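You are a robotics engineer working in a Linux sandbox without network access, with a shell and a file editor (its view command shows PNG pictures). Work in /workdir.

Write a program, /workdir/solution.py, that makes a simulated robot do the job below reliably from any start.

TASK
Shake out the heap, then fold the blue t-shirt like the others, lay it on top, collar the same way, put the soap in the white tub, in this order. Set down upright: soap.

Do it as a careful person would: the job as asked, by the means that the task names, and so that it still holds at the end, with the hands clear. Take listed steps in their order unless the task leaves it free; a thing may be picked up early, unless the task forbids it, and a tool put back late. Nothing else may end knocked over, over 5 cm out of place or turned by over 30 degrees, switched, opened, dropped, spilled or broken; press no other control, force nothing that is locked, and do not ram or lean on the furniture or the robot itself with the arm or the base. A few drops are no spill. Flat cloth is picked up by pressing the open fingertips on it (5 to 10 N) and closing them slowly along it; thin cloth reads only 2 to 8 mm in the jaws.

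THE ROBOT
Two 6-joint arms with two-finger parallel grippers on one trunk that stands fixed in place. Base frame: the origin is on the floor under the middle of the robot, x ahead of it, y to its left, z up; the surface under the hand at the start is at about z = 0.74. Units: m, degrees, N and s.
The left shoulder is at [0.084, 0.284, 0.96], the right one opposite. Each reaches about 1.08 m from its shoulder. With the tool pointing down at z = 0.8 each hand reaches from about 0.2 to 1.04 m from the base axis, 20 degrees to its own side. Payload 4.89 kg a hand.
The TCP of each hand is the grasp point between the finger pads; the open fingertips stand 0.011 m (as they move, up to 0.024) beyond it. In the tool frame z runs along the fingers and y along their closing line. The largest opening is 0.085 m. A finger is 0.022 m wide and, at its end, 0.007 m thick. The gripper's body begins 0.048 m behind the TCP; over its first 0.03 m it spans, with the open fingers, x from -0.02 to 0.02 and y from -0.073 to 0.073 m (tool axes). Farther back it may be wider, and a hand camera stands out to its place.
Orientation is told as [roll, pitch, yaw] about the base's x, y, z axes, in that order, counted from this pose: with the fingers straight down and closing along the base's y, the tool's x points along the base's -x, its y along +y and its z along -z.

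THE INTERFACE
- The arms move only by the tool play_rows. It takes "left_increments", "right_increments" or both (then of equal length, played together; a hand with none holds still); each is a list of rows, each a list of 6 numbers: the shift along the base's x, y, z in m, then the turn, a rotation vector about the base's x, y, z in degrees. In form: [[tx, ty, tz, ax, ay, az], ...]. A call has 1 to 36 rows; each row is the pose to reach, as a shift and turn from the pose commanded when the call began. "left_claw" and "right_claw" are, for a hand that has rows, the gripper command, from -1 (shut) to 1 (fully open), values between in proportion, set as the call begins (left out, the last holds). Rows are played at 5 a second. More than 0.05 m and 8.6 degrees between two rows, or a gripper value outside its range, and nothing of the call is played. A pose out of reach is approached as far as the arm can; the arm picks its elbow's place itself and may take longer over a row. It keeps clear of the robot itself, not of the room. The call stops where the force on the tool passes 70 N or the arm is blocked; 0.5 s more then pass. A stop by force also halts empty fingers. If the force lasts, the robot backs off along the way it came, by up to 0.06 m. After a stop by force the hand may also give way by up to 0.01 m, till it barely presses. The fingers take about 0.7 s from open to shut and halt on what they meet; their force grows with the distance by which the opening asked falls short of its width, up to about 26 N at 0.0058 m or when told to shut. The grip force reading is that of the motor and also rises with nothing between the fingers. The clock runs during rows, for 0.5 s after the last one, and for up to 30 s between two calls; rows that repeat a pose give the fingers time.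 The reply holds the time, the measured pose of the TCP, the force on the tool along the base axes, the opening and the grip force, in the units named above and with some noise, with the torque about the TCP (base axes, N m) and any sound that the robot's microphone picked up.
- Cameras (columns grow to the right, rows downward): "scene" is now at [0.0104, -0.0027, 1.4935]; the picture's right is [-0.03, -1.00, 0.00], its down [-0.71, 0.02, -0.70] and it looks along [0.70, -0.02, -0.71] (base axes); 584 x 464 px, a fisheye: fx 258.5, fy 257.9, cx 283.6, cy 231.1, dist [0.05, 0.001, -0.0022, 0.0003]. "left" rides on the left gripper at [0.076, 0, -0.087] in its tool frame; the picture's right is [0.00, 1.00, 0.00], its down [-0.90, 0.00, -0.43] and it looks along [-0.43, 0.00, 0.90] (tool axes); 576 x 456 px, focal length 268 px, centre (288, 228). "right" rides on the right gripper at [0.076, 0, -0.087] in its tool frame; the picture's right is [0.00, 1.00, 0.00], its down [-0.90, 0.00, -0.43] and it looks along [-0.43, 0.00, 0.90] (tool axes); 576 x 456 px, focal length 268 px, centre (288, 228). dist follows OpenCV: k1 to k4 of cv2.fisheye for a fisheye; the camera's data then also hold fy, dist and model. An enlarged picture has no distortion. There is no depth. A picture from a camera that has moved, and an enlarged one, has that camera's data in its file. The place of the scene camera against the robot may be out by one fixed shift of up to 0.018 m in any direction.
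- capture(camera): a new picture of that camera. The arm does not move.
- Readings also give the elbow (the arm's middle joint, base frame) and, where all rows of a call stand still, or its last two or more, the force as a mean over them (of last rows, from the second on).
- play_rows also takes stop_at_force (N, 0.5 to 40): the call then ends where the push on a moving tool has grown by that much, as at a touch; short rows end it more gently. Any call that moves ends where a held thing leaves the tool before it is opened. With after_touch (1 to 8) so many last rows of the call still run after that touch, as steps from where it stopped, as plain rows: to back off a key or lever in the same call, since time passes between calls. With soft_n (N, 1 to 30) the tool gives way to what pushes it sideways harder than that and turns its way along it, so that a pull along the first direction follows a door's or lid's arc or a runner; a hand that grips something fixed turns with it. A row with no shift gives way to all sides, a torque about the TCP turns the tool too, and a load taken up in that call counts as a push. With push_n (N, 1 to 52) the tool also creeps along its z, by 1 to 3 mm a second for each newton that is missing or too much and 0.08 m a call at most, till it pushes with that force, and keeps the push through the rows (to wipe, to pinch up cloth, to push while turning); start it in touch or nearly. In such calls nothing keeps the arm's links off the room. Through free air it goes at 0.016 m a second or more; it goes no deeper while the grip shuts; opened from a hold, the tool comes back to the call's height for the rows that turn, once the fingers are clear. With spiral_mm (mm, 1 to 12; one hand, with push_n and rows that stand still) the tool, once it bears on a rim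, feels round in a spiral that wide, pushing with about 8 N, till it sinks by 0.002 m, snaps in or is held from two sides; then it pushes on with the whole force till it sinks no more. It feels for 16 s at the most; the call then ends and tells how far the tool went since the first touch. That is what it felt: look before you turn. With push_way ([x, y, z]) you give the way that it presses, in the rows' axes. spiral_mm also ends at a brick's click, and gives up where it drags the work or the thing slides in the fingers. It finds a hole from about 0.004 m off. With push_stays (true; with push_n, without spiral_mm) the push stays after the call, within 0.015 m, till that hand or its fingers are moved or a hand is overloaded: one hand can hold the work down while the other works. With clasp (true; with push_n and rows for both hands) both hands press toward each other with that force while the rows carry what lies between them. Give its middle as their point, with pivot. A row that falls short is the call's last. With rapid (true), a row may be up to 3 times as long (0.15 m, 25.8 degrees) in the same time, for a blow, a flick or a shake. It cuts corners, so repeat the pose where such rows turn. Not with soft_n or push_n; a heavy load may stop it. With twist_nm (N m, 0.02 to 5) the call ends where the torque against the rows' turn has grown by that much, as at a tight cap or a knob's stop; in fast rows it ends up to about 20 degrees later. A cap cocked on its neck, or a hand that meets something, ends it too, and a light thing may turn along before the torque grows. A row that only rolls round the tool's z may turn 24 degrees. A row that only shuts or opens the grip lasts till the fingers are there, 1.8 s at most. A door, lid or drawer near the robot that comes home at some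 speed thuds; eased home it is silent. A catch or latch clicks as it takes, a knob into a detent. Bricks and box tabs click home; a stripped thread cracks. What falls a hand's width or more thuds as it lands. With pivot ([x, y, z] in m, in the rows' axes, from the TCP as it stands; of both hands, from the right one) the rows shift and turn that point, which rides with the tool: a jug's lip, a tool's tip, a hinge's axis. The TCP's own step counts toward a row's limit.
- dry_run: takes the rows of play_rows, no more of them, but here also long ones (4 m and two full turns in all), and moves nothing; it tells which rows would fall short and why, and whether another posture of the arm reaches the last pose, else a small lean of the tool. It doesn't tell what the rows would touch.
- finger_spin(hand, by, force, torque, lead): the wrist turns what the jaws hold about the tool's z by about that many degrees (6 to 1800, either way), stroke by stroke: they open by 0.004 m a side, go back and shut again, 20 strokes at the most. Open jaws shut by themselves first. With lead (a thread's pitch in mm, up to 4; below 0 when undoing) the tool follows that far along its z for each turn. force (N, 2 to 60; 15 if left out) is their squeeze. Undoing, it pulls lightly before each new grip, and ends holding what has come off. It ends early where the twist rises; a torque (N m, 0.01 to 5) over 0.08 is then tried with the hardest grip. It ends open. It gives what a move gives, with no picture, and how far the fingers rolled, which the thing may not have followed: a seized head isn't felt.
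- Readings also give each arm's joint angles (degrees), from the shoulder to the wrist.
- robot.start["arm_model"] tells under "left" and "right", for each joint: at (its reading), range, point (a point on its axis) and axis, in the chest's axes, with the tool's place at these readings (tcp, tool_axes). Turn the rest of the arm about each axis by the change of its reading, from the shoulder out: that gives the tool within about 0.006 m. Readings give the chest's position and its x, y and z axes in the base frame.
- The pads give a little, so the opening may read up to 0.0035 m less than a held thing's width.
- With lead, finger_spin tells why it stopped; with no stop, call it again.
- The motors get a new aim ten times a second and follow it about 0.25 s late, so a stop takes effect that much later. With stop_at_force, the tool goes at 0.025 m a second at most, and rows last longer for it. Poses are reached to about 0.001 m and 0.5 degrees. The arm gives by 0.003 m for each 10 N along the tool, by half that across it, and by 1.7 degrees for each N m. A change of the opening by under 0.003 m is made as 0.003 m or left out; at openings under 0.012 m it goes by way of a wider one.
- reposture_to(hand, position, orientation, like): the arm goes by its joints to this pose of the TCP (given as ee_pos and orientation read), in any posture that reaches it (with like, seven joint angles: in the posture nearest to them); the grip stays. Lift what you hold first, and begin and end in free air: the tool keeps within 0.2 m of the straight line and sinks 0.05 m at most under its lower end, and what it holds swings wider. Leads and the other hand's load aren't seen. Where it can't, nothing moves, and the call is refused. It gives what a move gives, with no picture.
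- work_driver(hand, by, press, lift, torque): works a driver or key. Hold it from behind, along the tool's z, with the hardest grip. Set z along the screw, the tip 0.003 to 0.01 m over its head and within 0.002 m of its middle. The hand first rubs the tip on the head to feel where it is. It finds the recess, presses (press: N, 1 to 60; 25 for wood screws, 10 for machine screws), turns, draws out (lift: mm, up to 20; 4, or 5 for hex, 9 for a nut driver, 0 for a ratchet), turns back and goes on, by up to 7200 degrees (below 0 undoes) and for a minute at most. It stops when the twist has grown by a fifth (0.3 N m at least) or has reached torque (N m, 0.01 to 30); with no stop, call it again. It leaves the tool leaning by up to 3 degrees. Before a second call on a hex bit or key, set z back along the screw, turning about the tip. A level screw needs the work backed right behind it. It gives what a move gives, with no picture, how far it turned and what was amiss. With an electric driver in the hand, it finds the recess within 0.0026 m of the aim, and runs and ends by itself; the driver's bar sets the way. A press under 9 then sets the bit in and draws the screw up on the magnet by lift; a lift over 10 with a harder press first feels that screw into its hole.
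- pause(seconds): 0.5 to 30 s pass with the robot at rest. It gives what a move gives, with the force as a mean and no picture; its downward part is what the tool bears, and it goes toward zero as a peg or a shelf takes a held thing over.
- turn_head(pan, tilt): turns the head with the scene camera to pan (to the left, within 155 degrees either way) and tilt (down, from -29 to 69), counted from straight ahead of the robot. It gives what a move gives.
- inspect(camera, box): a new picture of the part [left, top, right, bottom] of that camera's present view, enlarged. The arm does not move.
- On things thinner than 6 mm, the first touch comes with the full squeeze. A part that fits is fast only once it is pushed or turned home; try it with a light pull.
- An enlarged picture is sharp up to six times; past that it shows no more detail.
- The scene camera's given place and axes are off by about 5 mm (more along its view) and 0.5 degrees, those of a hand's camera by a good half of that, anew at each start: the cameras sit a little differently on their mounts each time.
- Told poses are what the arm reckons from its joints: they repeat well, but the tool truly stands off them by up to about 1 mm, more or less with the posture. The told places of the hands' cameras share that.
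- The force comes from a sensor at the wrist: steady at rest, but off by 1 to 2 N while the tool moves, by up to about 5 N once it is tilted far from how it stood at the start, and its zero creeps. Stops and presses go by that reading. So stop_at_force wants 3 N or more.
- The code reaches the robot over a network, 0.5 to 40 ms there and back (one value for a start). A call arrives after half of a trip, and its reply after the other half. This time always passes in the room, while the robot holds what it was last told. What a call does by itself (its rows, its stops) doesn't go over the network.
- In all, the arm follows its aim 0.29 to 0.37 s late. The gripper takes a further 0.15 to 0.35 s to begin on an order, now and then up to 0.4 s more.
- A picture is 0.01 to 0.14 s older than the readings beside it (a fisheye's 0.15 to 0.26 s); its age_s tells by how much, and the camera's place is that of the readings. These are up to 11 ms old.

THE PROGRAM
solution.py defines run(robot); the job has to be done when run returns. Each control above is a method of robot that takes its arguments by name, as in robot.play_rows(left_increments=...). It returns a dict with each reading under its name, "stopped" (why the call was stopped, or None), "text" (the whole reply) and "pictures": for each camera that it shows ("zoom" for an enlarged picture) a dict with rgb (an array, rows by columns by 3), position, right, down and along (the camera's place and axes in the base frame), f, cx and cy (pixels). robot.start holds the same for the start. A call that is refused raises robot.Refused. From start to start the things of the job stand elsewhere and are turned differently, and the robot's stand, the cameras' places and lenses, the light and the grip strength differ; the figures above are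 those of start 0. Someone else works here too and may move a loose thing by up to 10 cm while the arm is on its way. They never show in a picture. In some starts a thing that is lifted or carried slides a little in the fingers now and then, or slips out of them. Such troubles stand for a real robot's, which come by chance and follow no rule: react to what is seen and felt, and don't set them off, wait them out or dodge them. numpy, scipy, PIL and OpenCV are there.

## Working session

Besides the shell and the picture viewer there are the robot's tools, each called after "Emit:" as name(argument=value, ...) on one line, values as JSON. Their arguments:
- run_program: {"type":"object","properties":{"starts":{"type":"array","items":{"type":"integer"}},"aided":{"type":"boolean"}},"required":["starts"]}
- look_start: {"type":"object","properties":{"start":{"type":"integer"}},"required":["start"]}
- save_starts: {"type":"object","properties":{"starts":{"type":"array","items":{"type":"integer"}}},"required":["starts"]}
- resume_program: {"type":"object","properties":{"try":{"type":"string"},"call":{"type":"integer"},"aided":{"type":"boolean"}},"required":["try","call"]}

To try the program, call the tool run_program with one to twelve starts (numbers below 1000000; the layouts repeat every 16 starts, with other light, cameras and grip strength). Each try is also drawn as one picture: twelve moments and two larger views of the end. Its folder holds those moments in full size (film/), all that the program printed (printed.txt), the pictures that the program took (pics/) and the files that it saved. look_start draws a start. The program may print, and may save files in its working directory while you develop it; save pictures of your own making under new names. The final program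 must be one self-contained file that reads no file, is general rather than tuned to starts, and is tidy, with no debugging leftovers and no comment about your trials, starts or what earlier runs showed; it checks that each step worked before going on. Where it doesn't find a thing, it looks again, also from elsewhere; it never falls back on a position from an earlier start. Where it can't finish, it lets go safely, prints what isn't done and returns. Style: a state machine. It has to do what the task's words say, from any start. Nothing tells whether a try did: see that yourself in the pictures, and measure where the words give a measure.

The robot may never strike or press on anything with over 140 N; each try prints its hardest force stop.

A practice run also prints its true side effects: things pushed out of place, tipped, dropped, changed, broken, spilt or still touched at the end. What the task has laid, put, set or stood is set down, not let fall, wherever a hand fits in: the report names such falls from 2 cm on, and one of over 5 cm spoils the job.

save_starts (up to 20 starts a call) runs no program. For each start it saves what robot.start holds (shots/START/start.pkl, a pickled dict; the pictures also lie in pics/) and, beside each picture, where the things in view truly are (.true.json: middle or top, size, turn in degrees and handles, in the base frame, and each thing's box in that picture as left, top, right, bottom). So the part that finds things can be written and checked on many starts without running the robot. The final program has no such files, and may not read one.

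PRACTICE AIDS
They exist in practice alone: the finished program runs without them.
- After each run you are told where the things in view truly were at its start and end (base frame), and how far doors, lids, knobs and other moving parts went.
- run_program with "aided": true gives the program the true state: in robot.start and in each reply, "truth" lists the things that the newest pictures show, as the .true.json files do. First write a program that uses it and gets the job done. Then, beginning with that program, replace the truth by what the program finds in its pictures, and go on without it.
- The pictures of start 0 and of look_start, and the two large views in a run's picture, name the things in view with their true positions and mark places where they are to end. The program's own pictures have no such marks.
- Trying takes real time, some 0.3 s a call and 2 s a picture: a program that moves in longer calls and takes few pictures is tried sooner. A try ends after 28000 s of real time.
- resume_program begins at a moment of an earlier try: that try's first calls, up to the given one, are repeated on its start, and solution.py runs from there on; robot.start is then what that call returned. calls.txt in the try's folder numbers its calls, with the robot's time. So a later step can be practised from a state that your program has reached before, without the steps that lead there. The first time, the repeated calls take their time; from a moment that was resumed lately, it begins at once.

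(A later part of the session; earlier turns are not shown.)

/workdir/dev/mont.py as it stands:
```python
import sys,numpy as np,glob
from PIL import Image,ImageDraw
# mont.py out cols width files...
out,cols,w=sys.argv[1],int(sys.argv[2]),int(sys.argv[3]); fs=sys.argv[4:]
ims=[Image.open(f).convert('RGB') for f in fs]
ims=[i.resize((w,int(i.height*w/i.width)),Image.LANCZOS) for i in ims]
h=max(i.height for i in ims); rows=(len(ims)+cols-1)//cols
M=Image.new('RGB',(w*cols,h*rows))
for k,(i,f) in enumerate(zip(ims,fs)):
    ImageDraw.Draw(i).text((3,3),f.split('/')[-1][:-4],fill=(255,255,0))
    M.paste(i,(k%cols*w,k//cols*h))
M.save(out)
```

View /workdir/dev/v/m.png

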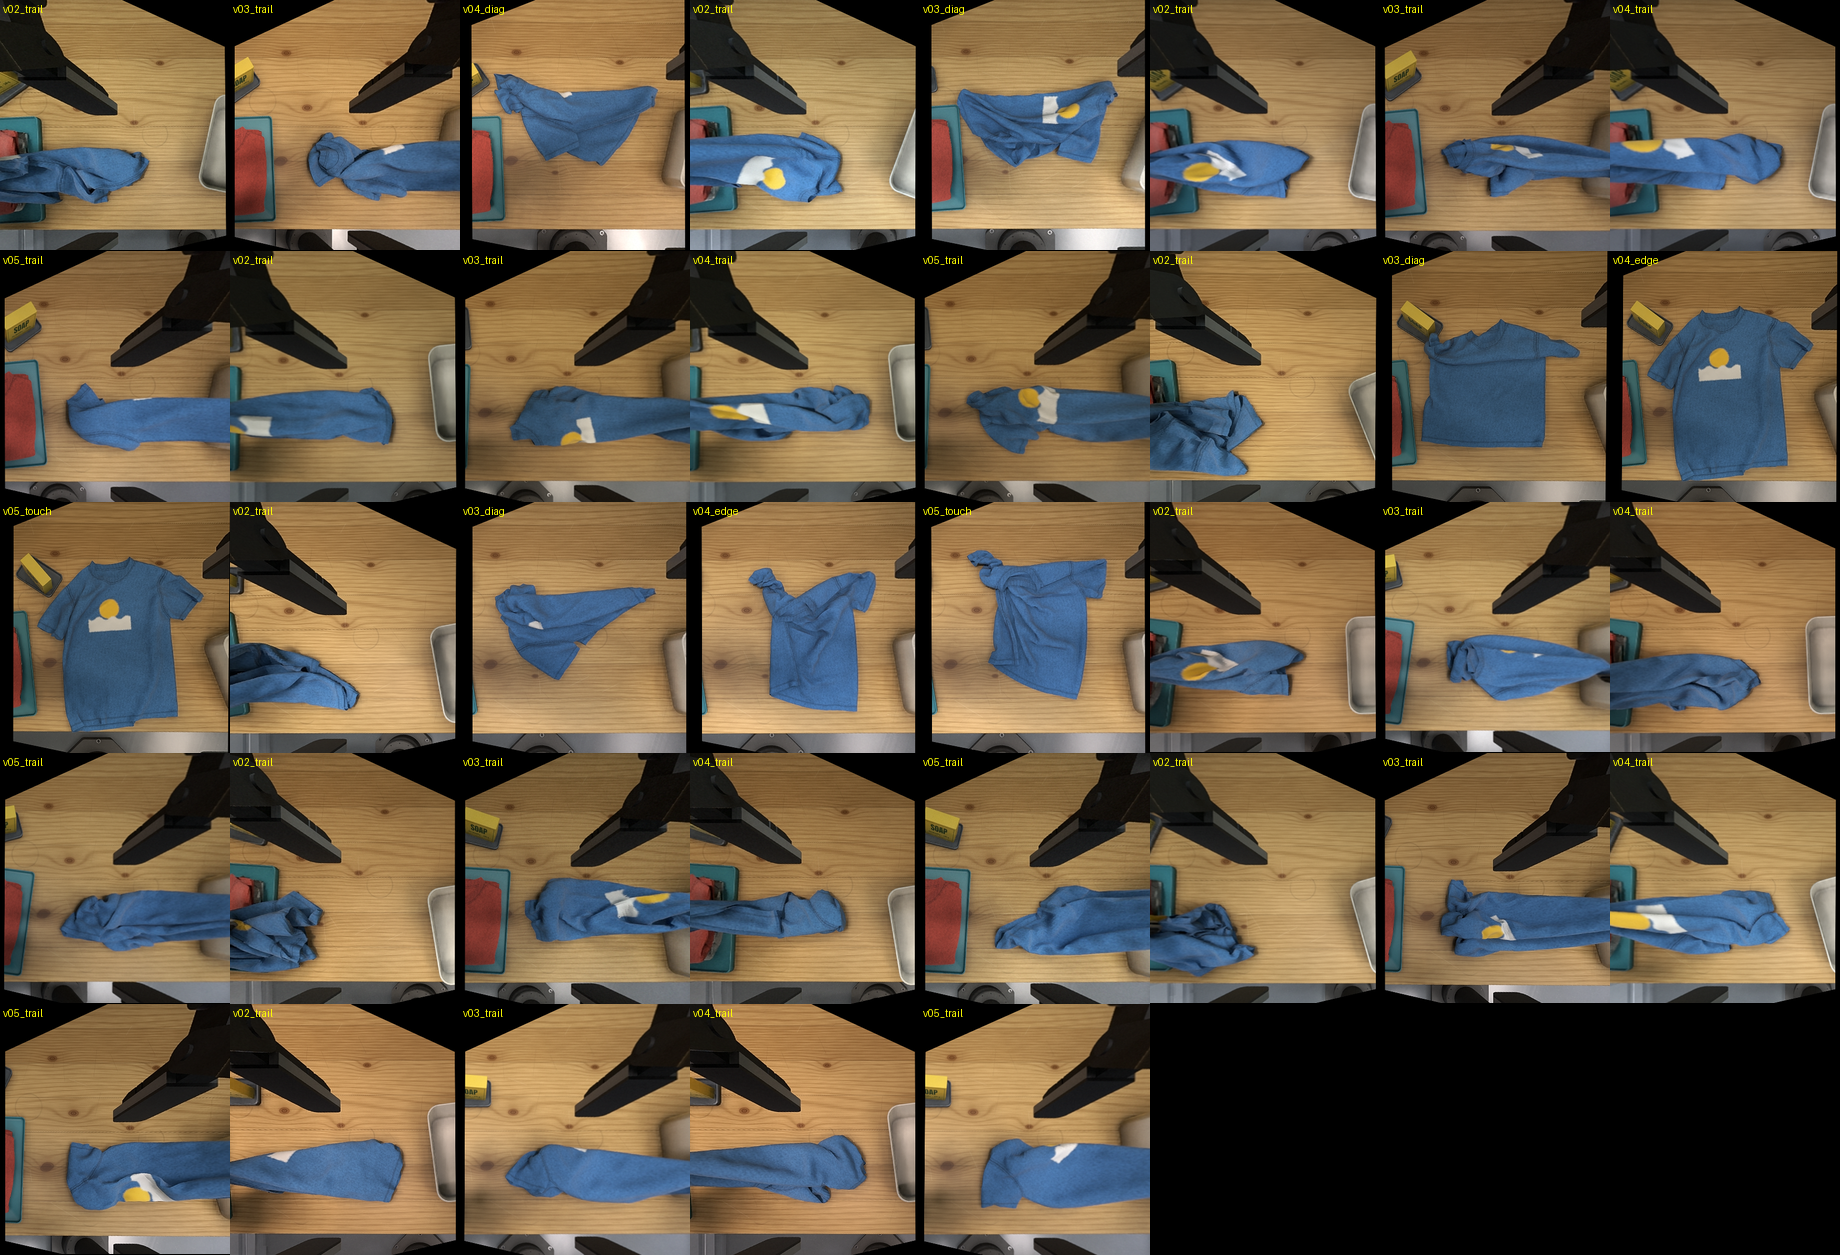

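View /workdir/dev/v/m1.png

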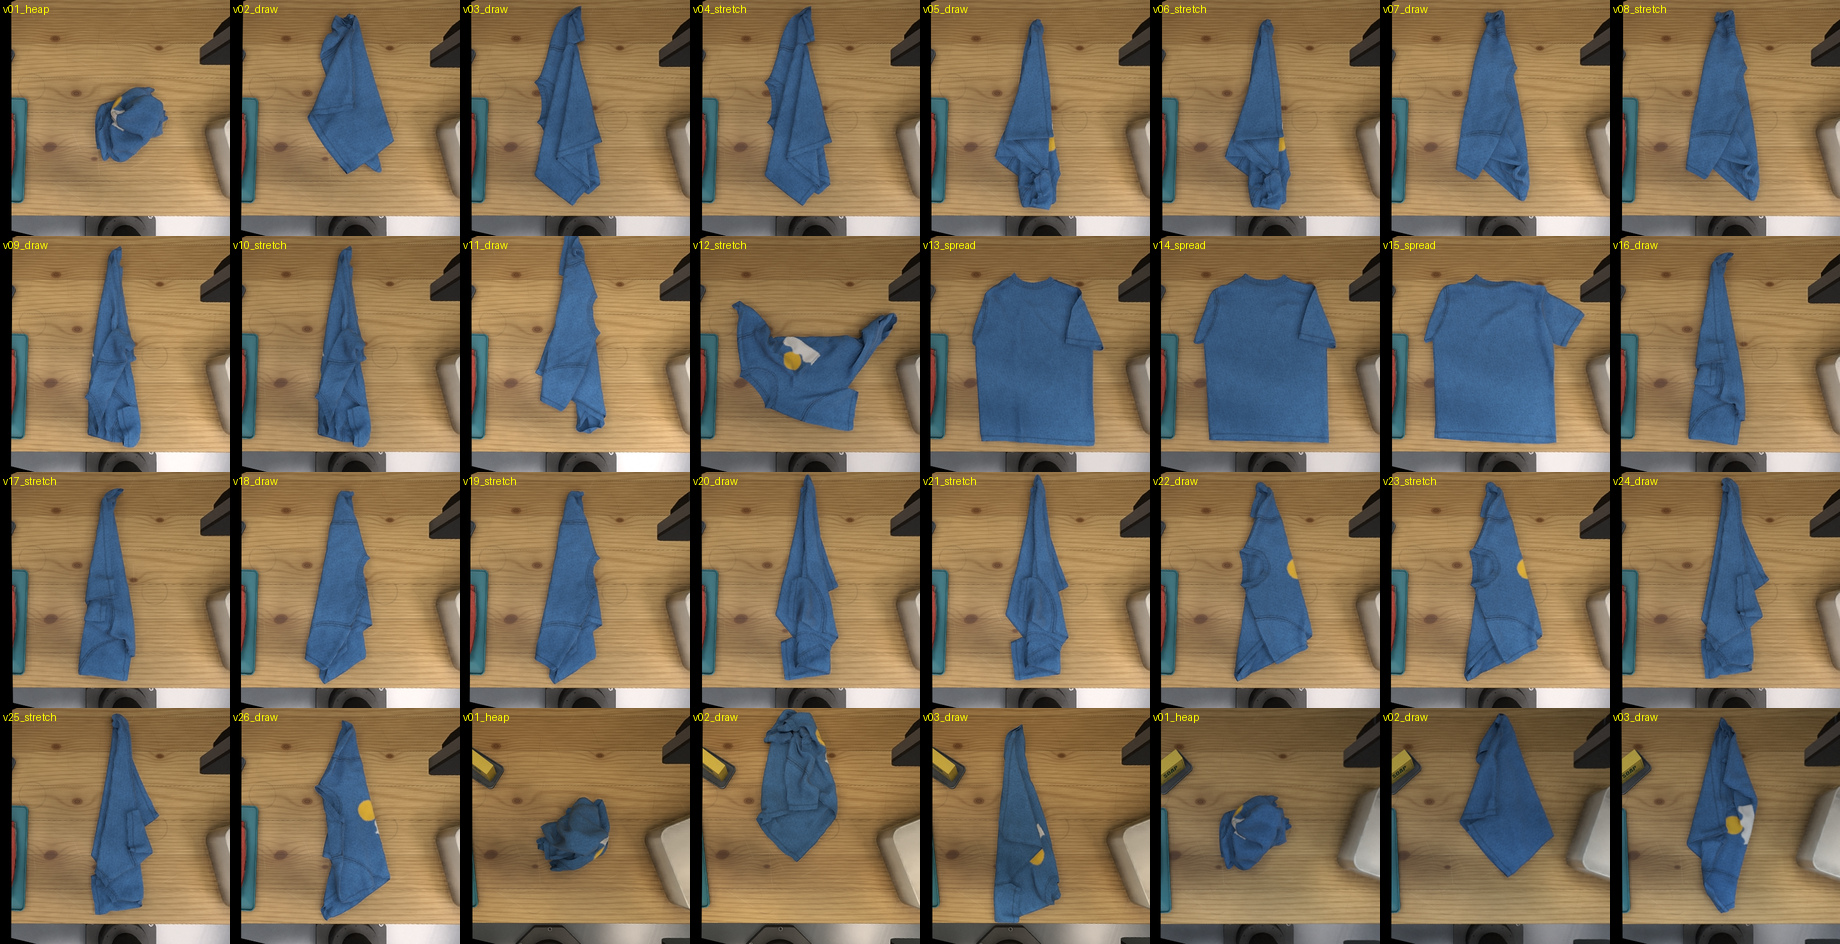

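```bash
cd /workdir; ls runs/01[1-6]_start4/*.png | tr '\n' ' '; python3 dev/mont.py dev/v/m.png 7 260 runs/010_start4/v*.png runs/012_start4/v*.png
```

```text
runs/011_start4/film.png runs/011_start4/v01_start.png runs/011_start4/v02_side_left.png runs/011_start4/v03_side_left.png runs/012_start4/film.png runs/012_start4/v02_side_left.png runs/012_start4/v03_side_left.png runs/012_start4/v04_side_right.png runs/012_start4/v05_side_right.png runs/012_start4/v06_half.png runs/012_start4/v07_packet.png runs/012_start4/v08_lifted.png runs/012_start4/v09_turned.png runs/012_start4/v10_over.png runs/012_start4/v11_laid.png runs/012_start4/v12_end.png runs/012_start4/v99_pile.png runs/013_start4/film.png runs/013_start4/v01_low.png runs/013_start4/v02_lifted.png runs/013_start4/v03_over.png runs/013_start4/v04_laying.png runs/013_start4/v05_laid.png runs/013_start4/v06_end.png runs/013_start4/v99_pile.png runs/014_start4/film.png runs/014_start4/v01_low.png runs/014_start4/v02_lifted.png runs/014_start4/v03_lifted.png runs/014_start4/v04_over.png runs/014_start4/v05_laying.png runs/014_start4/v06_laid.png runs/014_start4/v07_end.png runs/014_start4/v99_pile.png runs/015_start4/film.png runs/015_start4/v02_static.png runs/015_start4/v03_A.png runs/015_start4/v04_B.png runs/015_start4/v05_C.png runs/016_start4/film.png runs/016_start4/v02_hang.png runs/016_start4/v03_static35.png runs/016_start4/v04_fling35_30.png runs/016_start4/v05_fling70_30.png runs/016_start4/v06_fling35_0.png runs/016_start4/v07_fling0_0.png runs/016_start4/v08_end.png 
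```

View /workdir/dev/v/m.png

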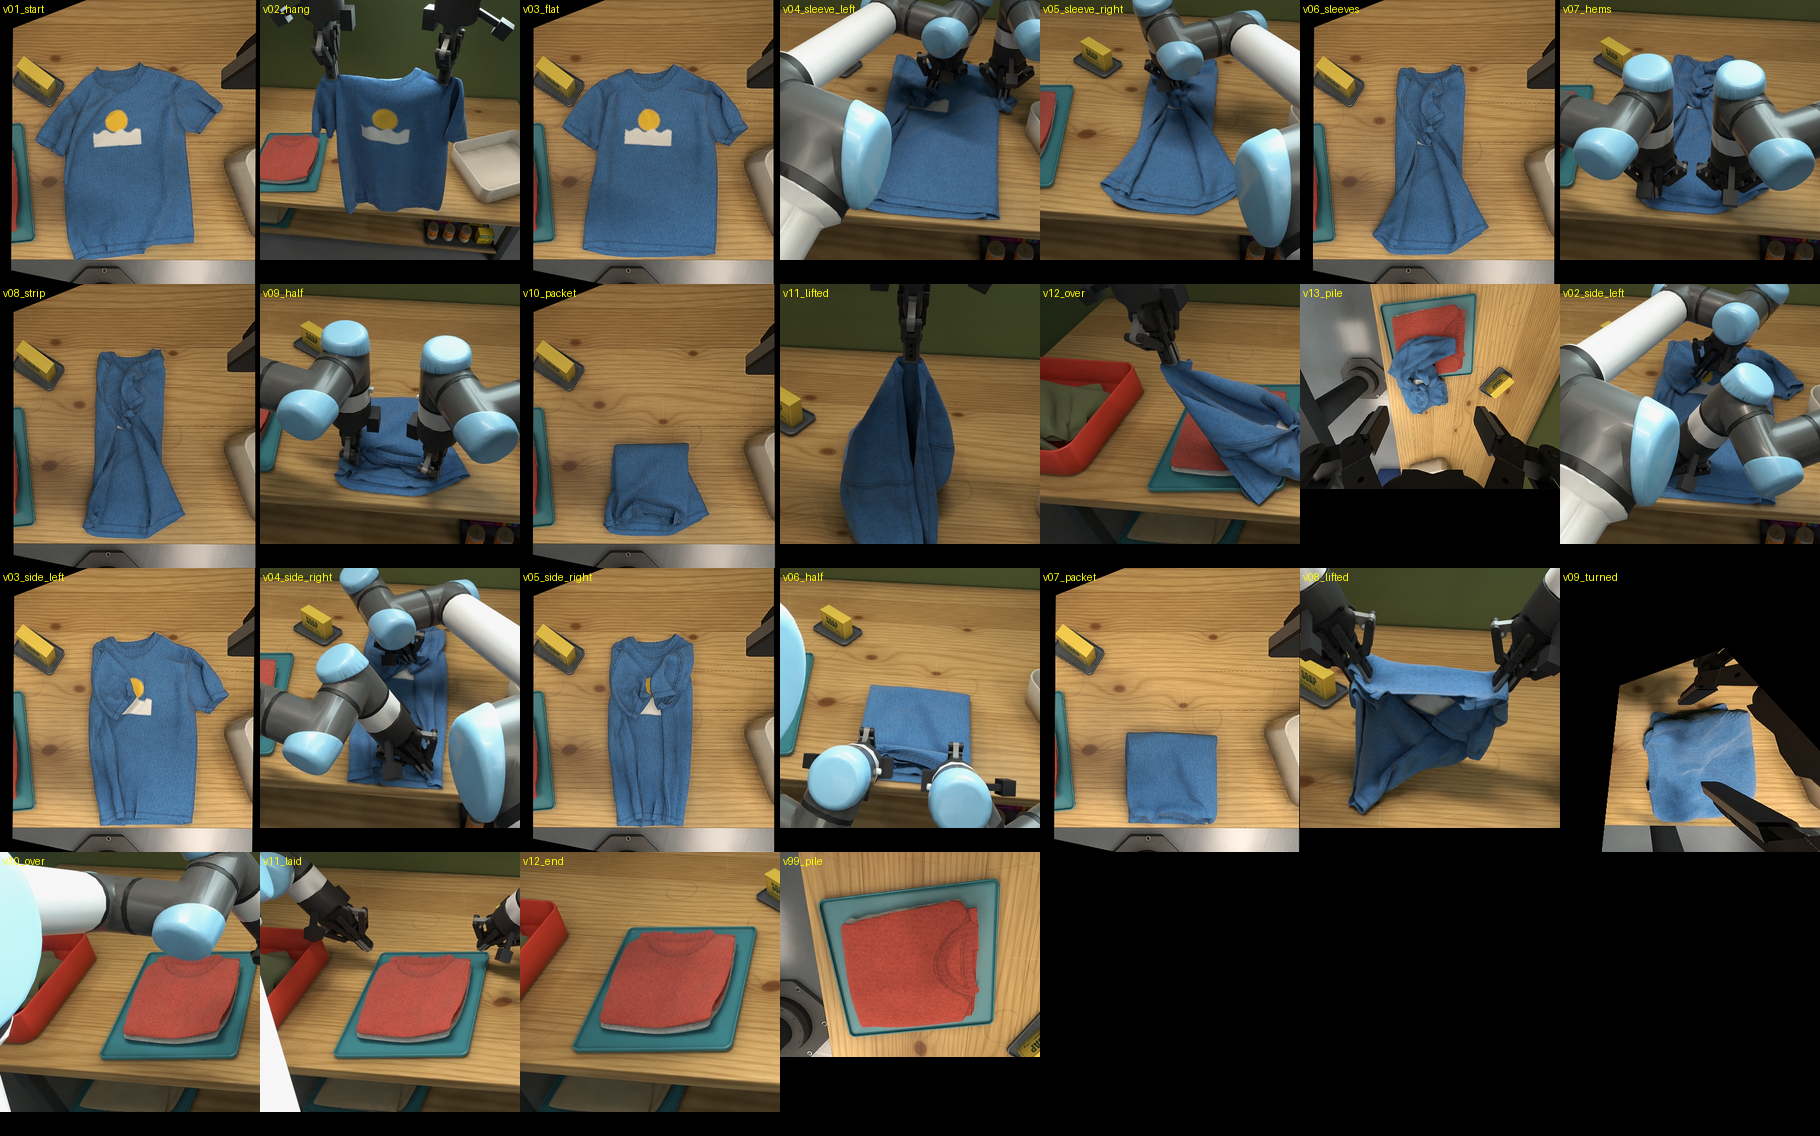

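```bash
cd /workdir; python3 dev/mont.py dev/v/m.png 7 260 runs/013_start4/v*.png runs/014_start4/v*.png runs/015_start4/v*.png runs/016_start4/v*.png; grep -n "^def run" -A40 dev/exp4.py | head -70
```

```text
7:def run(robot):
8-    quiet(); s=Z(robot); b=s.b; s.E=E=0.5; s.yc=0.045; s.yaw=dict(YAW); h='left'
9-    b.move({'right':[b.pose('right',at([0.66,-0.22],0.2),90,lean=turn([1,0,0],85))]},speed=0.5)
10-    u=np.array([1.0,0]); p=np.array([0.541,0.038]); L=0.228; P=np.array([0.677,0.43]); a=heading(7)
11-    b.move({h:[b.pose(h,at(p+0.05*u,0.3),0)]},speed=0.5)
12-    s.nip({h:(p,u,90)},w=0.066,force=9,scoop=5); y0=s.yaw[h]; y1=7-90; R=L-0.045
13-    ok=b.move({h:[b.pose(h,at(p+0.02*u,0.06),y0)]},speed=0.15); s.side_view('low',[at(p+[e,d],z) for d in(-0.15,0.15) for z,e in((0,-0.04),(0.1,0.2))])
14-    b.move({h:[b.pose(h,at(p+0.1*u,R-0.03),y0),b.pose(h,at(p+0.16*u,R+0.09),y0)]},speed=0.2)
15-    s.side_view('lifted',[at(p+0.16*u+[0,d],z) for d in(-0.17,0.17) for z in(0,0.35)])
16-    n=P-0.122*a; s.hand_view('right','lifted')
17-    b.move({h:[b.pose(h,at((p+0.16*u+n)/2,R+0.09),(y0+y1)/2),b.pose(h,at(n,R+0.08),y1)]},speed=0.25,hold=2)
18-    s.hand_view('right','over')
19-    ax=np.cross(np.r_[a,0],UP)
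20-    b.move({h:[b.pose(h,at(n+d*a,0.045+z),y1,lean=turn(ax,-l)) for d,z,l in((0.01,R,5),(0.06,R-0.03,15),(R-0.06,0.085,30))]},speed=0.12)
21-    s.side_view('laying',[at(P+[e,d],0.1) for d in(-0.17,0.17) for e in(-0.17,0.17)])
22-    b.move({h:[b.pose(h,at(n+d*a,0.045+z),y1,lean=turn(ax,-l)) for d,z,l in((R-0.015,0.045,40),(R+0.01,0.022,45))]},speed=0.12)
23-    s.side_view('laid',[at(P+[e,d],0.1) for d in(-0.17,0.17) for e in(-0.17,0.17)])
24-    s.comb({h:a},w=0.035); pile_view(s,P)
```

View /workdir/dev/v/m.png

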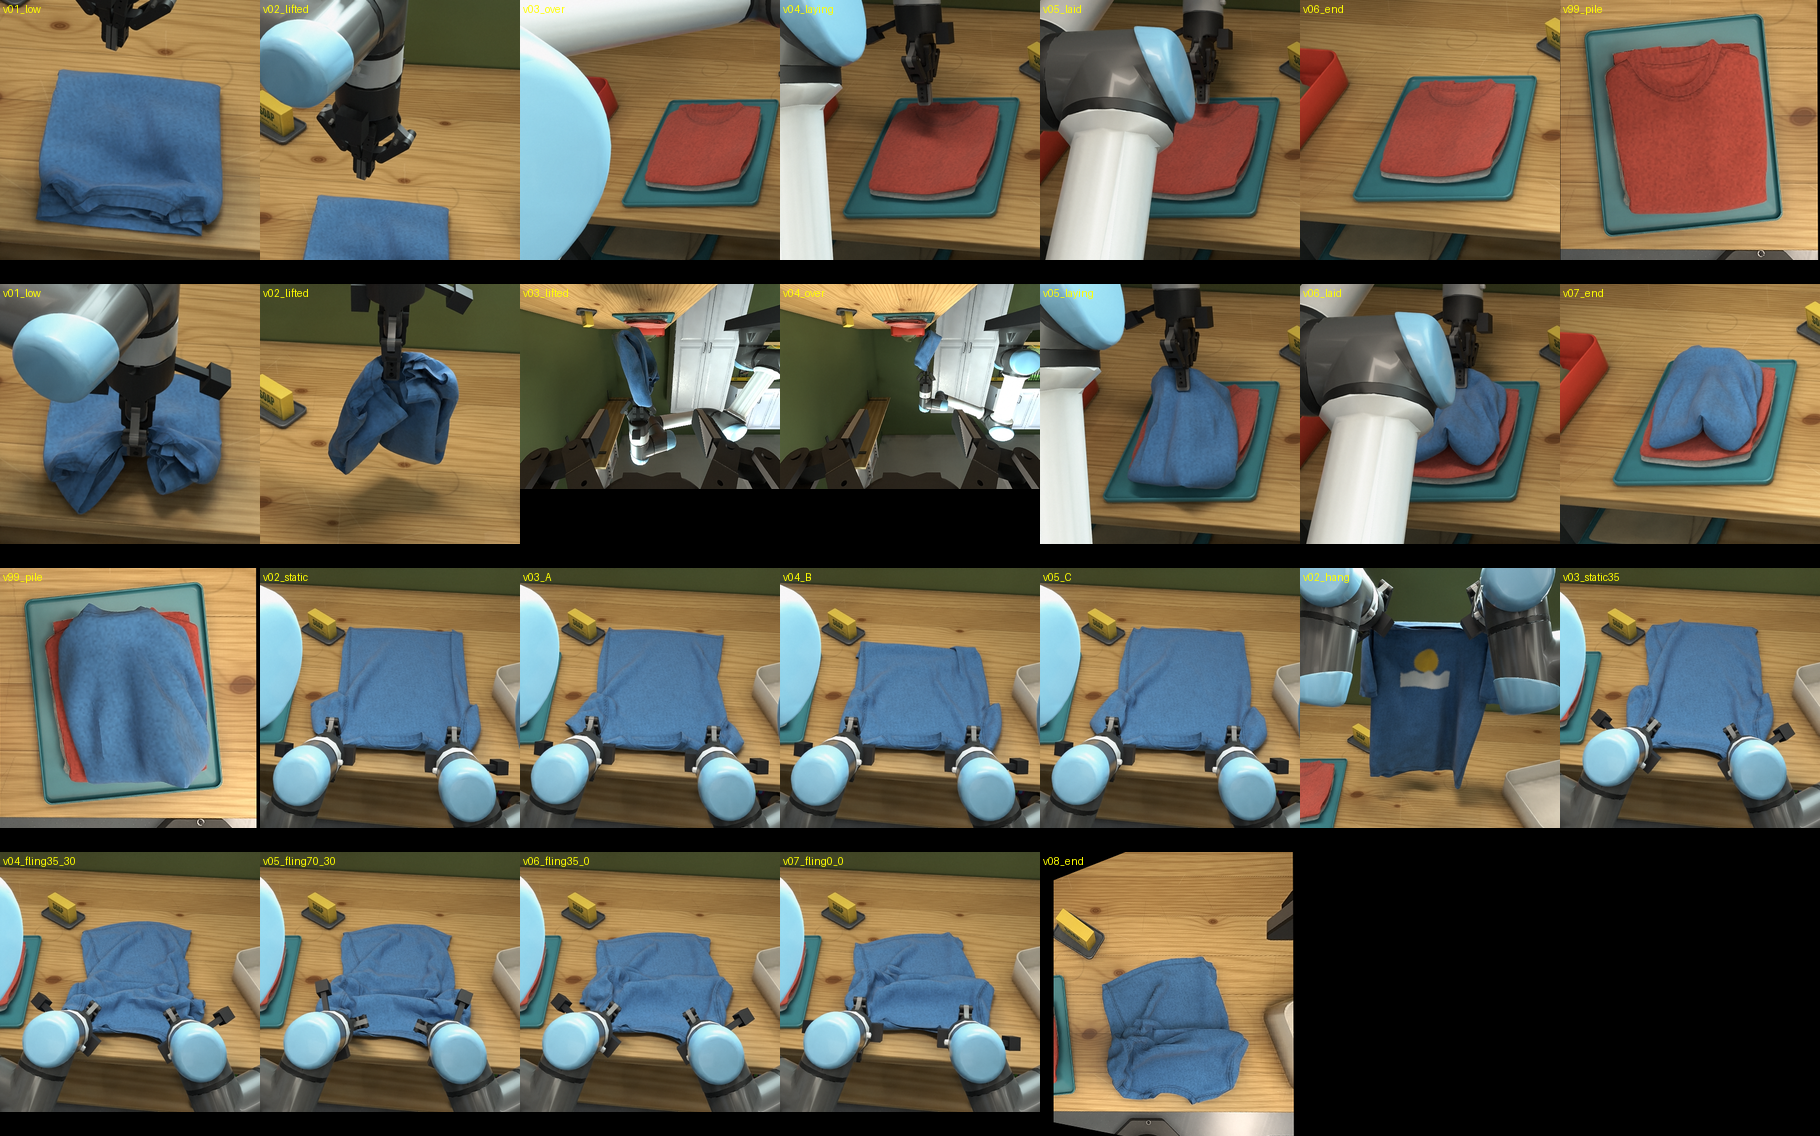

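```bash
cd /workdir; grep -n "#7[89] \|#8[0-9] \|#9[0-9] \|#10[0-3] \|#6[6-9] \|#7[0-4] " runs/018_start12/log.txt | cut -c1-250; echo; grep -h "^  #" runs/018_start*/log.txt | grep -c . ; python3 - <<'EOF'
import re,glob
# durations of the closing call
for f in sorted(glob.glob('/workdir/runs/018_start*/log.txt')):
    L=[l for l in open(f) if l.startswith('  #')]
    out=[]
    for a,b in zip(L,L[1:]):
        oa=re.findall(r' o([\d.]+)',a); ob=re.findall(r' o([\d.]+)',b)
        if len(oa)==len(ob) and float(oa[0])>35 and float(ob[0])<20: out.append((int(re.search(r' t(\d+)',b).group(1))-int(re.search(r' t(\d+)',a).group(1)),*ob))
    print(f[-16:],out)
EOF
```

```text
63:  #66 t137 l(0.946 0.027 0.016|-175 7 -19) F-1,0,-0 o40.5 r(0.735 0.007 0.006|5 -0 0) F0,0,-1 o40.1
64:  #67 t138 l(0.947 0.024 0.009|-175 7 -19) F-1,1,3 o40.5 r(0.735 0.008 0.000|5 0 0) F-0,0,8 o40.5
65:  #68 t144 l(0.948 0.022 0.005|-175 7 -19) F-0,1,7 o2.0 r(0.735 0.008 0.002|5 0 0) F-1,2,6 o6.1
66:  #69 t147 l(0.578 0.194 0.516|-90 0 0) F-0,0,-1 o2.0 r(0.578 -0.010 0.515|90 0 -0) F0,-0,-2 o4.1
67:  #70 t150 l(0.578 0.194 0.520|-90 -0 0) F-0,0,-1 o2.0 r(0.579 -0.009 0.521|90 0 0) F1,-0,-2 o4.1
68:  #71 t151 l(0.500 0.194 0.500|-90 -50 -0) F1,-0,-1 o2.0 r(0.499 -0.009 0.500|90 -37 13) F4,-2,0 o4.1
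69:  #72 t153 l(0.499 0.211 0.500|-90 -50 -0) F1,-2,-1 o2.0 r(0.498 -0.026 0.500|90 -38 11) F4,1,-0 o4.1 stopped in row 3 (right hand): the force on the tool changed by as much as was asked; the commanded pose now lies on the row's line, as far along
70:  #73 t158 l(0.957 0.207 0.011|-90 2 -0) F-0,-1,-0 o2.0 r(0.957 -0.022 0.011|90 14 6) F-0,1,-1 o4.1
71:  #74 t159 l(0.957 0.207 0.011|-90 2 -0) F0,-0,0 o40.1 r(0.958 -0.022 0.010|90 14 6) F0,-0,-2 o40.1
76:  #79 t165 l(0.950 0.190 0.008|-86 1 -10) F0,-0,0 o40.1 r(0.965 -0.024 0.015|94 20 1) F-1,-0,-1 o40.1
77:  #80 t166 l(0.950 0.189 0.002|-86 1 -10) F0,0,5 o40.5 r(0.968 -0.024 0.009|94 20 1) F-2,-1,4 o40.1
78:  #81 t168 l(0.950 0.188 0.004|-86 1 -10) F-1,-1,8 o3.1 r(0.971 -0.023 0.004|94 20 2) F-3,-0,6 o0.0
81:  #82 t171 l(0.951 0.188 0.004|-86 1 -10) F0,-0,-0 o40.1
82:  #83 t173 l(0.698 0.163 0.455|-90 -0 -0) F0,0,-0 o85.3 r(0.730 -0.284 0.415|90 -0 0) F-0,0,-1 o85.3
86:  #87 t177 l(0.952 0.191 0.008|-83 2 -10) F-0,-0,1 o40.5 r(0.981 -0.021 0.017|98 18 13) F-0,1,-1 o40.1
87:  #88 t178 l(0.952 0.191 0.002|-83 2 -10) F0,1,4 o40.8 r(0.984 -0.019 0.011|98 19 13) F-1,-1,3 o40.1
88:  #89 t180 l(0.952 0.191 0.003|-83 2 -10) F-2,-1,7 o3.7 r(0.986 -0.018 0.005|98 19 13) F-0,-1,1 o0.0
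91:  #90 t182 l(0.951 0.191 0.003|-83 2 -10) F-0,0,-0 o40.5
92:  #91 t184 l(0.700 0.162 0.456|-90 -0 -0) F0,-0,-0 o85.3 r(0.730 -0.284 0.418|90 -0 -0) F1,1,-1 o85.3
96:  #95 t188 l(0.957 0.192 0.009|-80 2 -10) F0,-0,-0 o40.8 r(0.993 -0.016 0.021|100 15 33) F1,-1,-3 o40.1
97:  #96 t189 l(0.957 0.190 0.002|-80 2 -10) F0,1,6 o40.8 r(0.996 -0.011 0.013|100 15 33) F1,-1,1 o40.1
98:  #97 t192 l(0.957 0.190 0.003|-80 2 -10) F-2,0,7 o3.7 r(1.000 -0.005 0.008|100 15 33) F0,-3,6 o1.4
99:  #98 t195 l(0.580 0.187 0.515|-90 0 -0) F-0,-0,-1 o3.7 r(0.578 -0.002 0.515|90 -0 -0) F0,-0,-1 o1.4
100:  #99 t199 l(0.578 0.188 0.521|-90 0 0) F0,0,-0 o3.7 r(0.579 -0.002 0.521|90 0 0) F-0,1,-1 o1.4
101:  #100 t201 l(0.499 0.187 0.500|-90 -50 -0) F0,-1,-0 o3.7 r(0.500 -0.002 0.500|90 -36 14) F2,-0,0 o1.4
102:  #101 t203 l(0.499 0.209 0.499|-90 -50 -0) F0,-1,-1 o3.7 r(0.498 -0.025 0.500|90 -38 11) F3,0,0 o1.4 stopped in row 3 (right hand): the force on the tool changed by as much as was asked; the commanded pose now lies on the row's line, as far alon
103:  #102 t208 l(0.957 0.206 0.011|-90 2 0) F-0,-1,0 o3.1 r(0.957 -0.020 0.010|90 15 6) F-0,1,-1 o1.4
104:  #103 t210 l(0.956 0.206 0.010|-90 2 0) F-0,0,-0 o40.5 r(0.957 -0.020 0.010|90 15 6) F-1,0,-2 o40.5

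606
8_start1/log.txt [(3, '4.1'), (3, '3.2'), (2, '4.1', '4.3'), (3, '3.6'), (3, '2.4', '2.8'), (3, '4.1'), (3, '3.2', '3.2'), (3, '3.6'), (5, '6.9', '4.1'), (2, '4.1'), (6, '3.2', '4.8'), (2, '4.1', '4.1'), (6, '5.6'), (5, '4.3', '6.9')]
_start11/log.txt [(5, '7.7'), (2, '3.5'), (2, '1.9'), (3, '4.0'), (2, '2.4'), (6, '6.7'), (2, '4.0', '2.9'), (5, '4.5', '2.4'), (5, '4.5', '2.4'), (3, '3.5', '2.4'), (2, '2.9'), (2, '2.9'), (6, '4.5'), (3, '3.2'), (6, '5.1'), (2, '2.9')]
_start12/log.txt [(2, '7.1'), (6, '4.8'), (5, '2.7', '3.7'), (6, '5.4'), (6, '4.4'), (6, '2.0', '6.1'), (2, '3.1', '0.0'), (2, '3.7', '0.0'), (3, '3.7', '1.4'), (2, '3.7'), (6, '2.7', '4.4'), (3, '4.1'), (3, '3.7'), (3, '2.7'), (3, '3.1', '1.7')]
_start13/log.txt [(6, '8.4'), (3, '3.6'), (6, '4.8', '3.6'), (2, '3.6'), (3, '4.0', '4.0'), (2, '3.6'), (3, '6.3', '3.6'), (6, '3.6'), (6, '4.8', '5.3'), (3, '3.2'), (6, '4.8', '5.3'), (3, '6.7'), (5, '4.4', '2.7'), (2, '3.2'), (6, '4.0', '4.4'), (2, '3.6', '4.0')]
8_start4/log.txt [(3, '6.5'), (6, '4.1'), (5, '2.4', '5.3')]
8_start7/log.txt [(4, '7.2'), (3, '4.2'), (3, '2.7', '4.2')]
```

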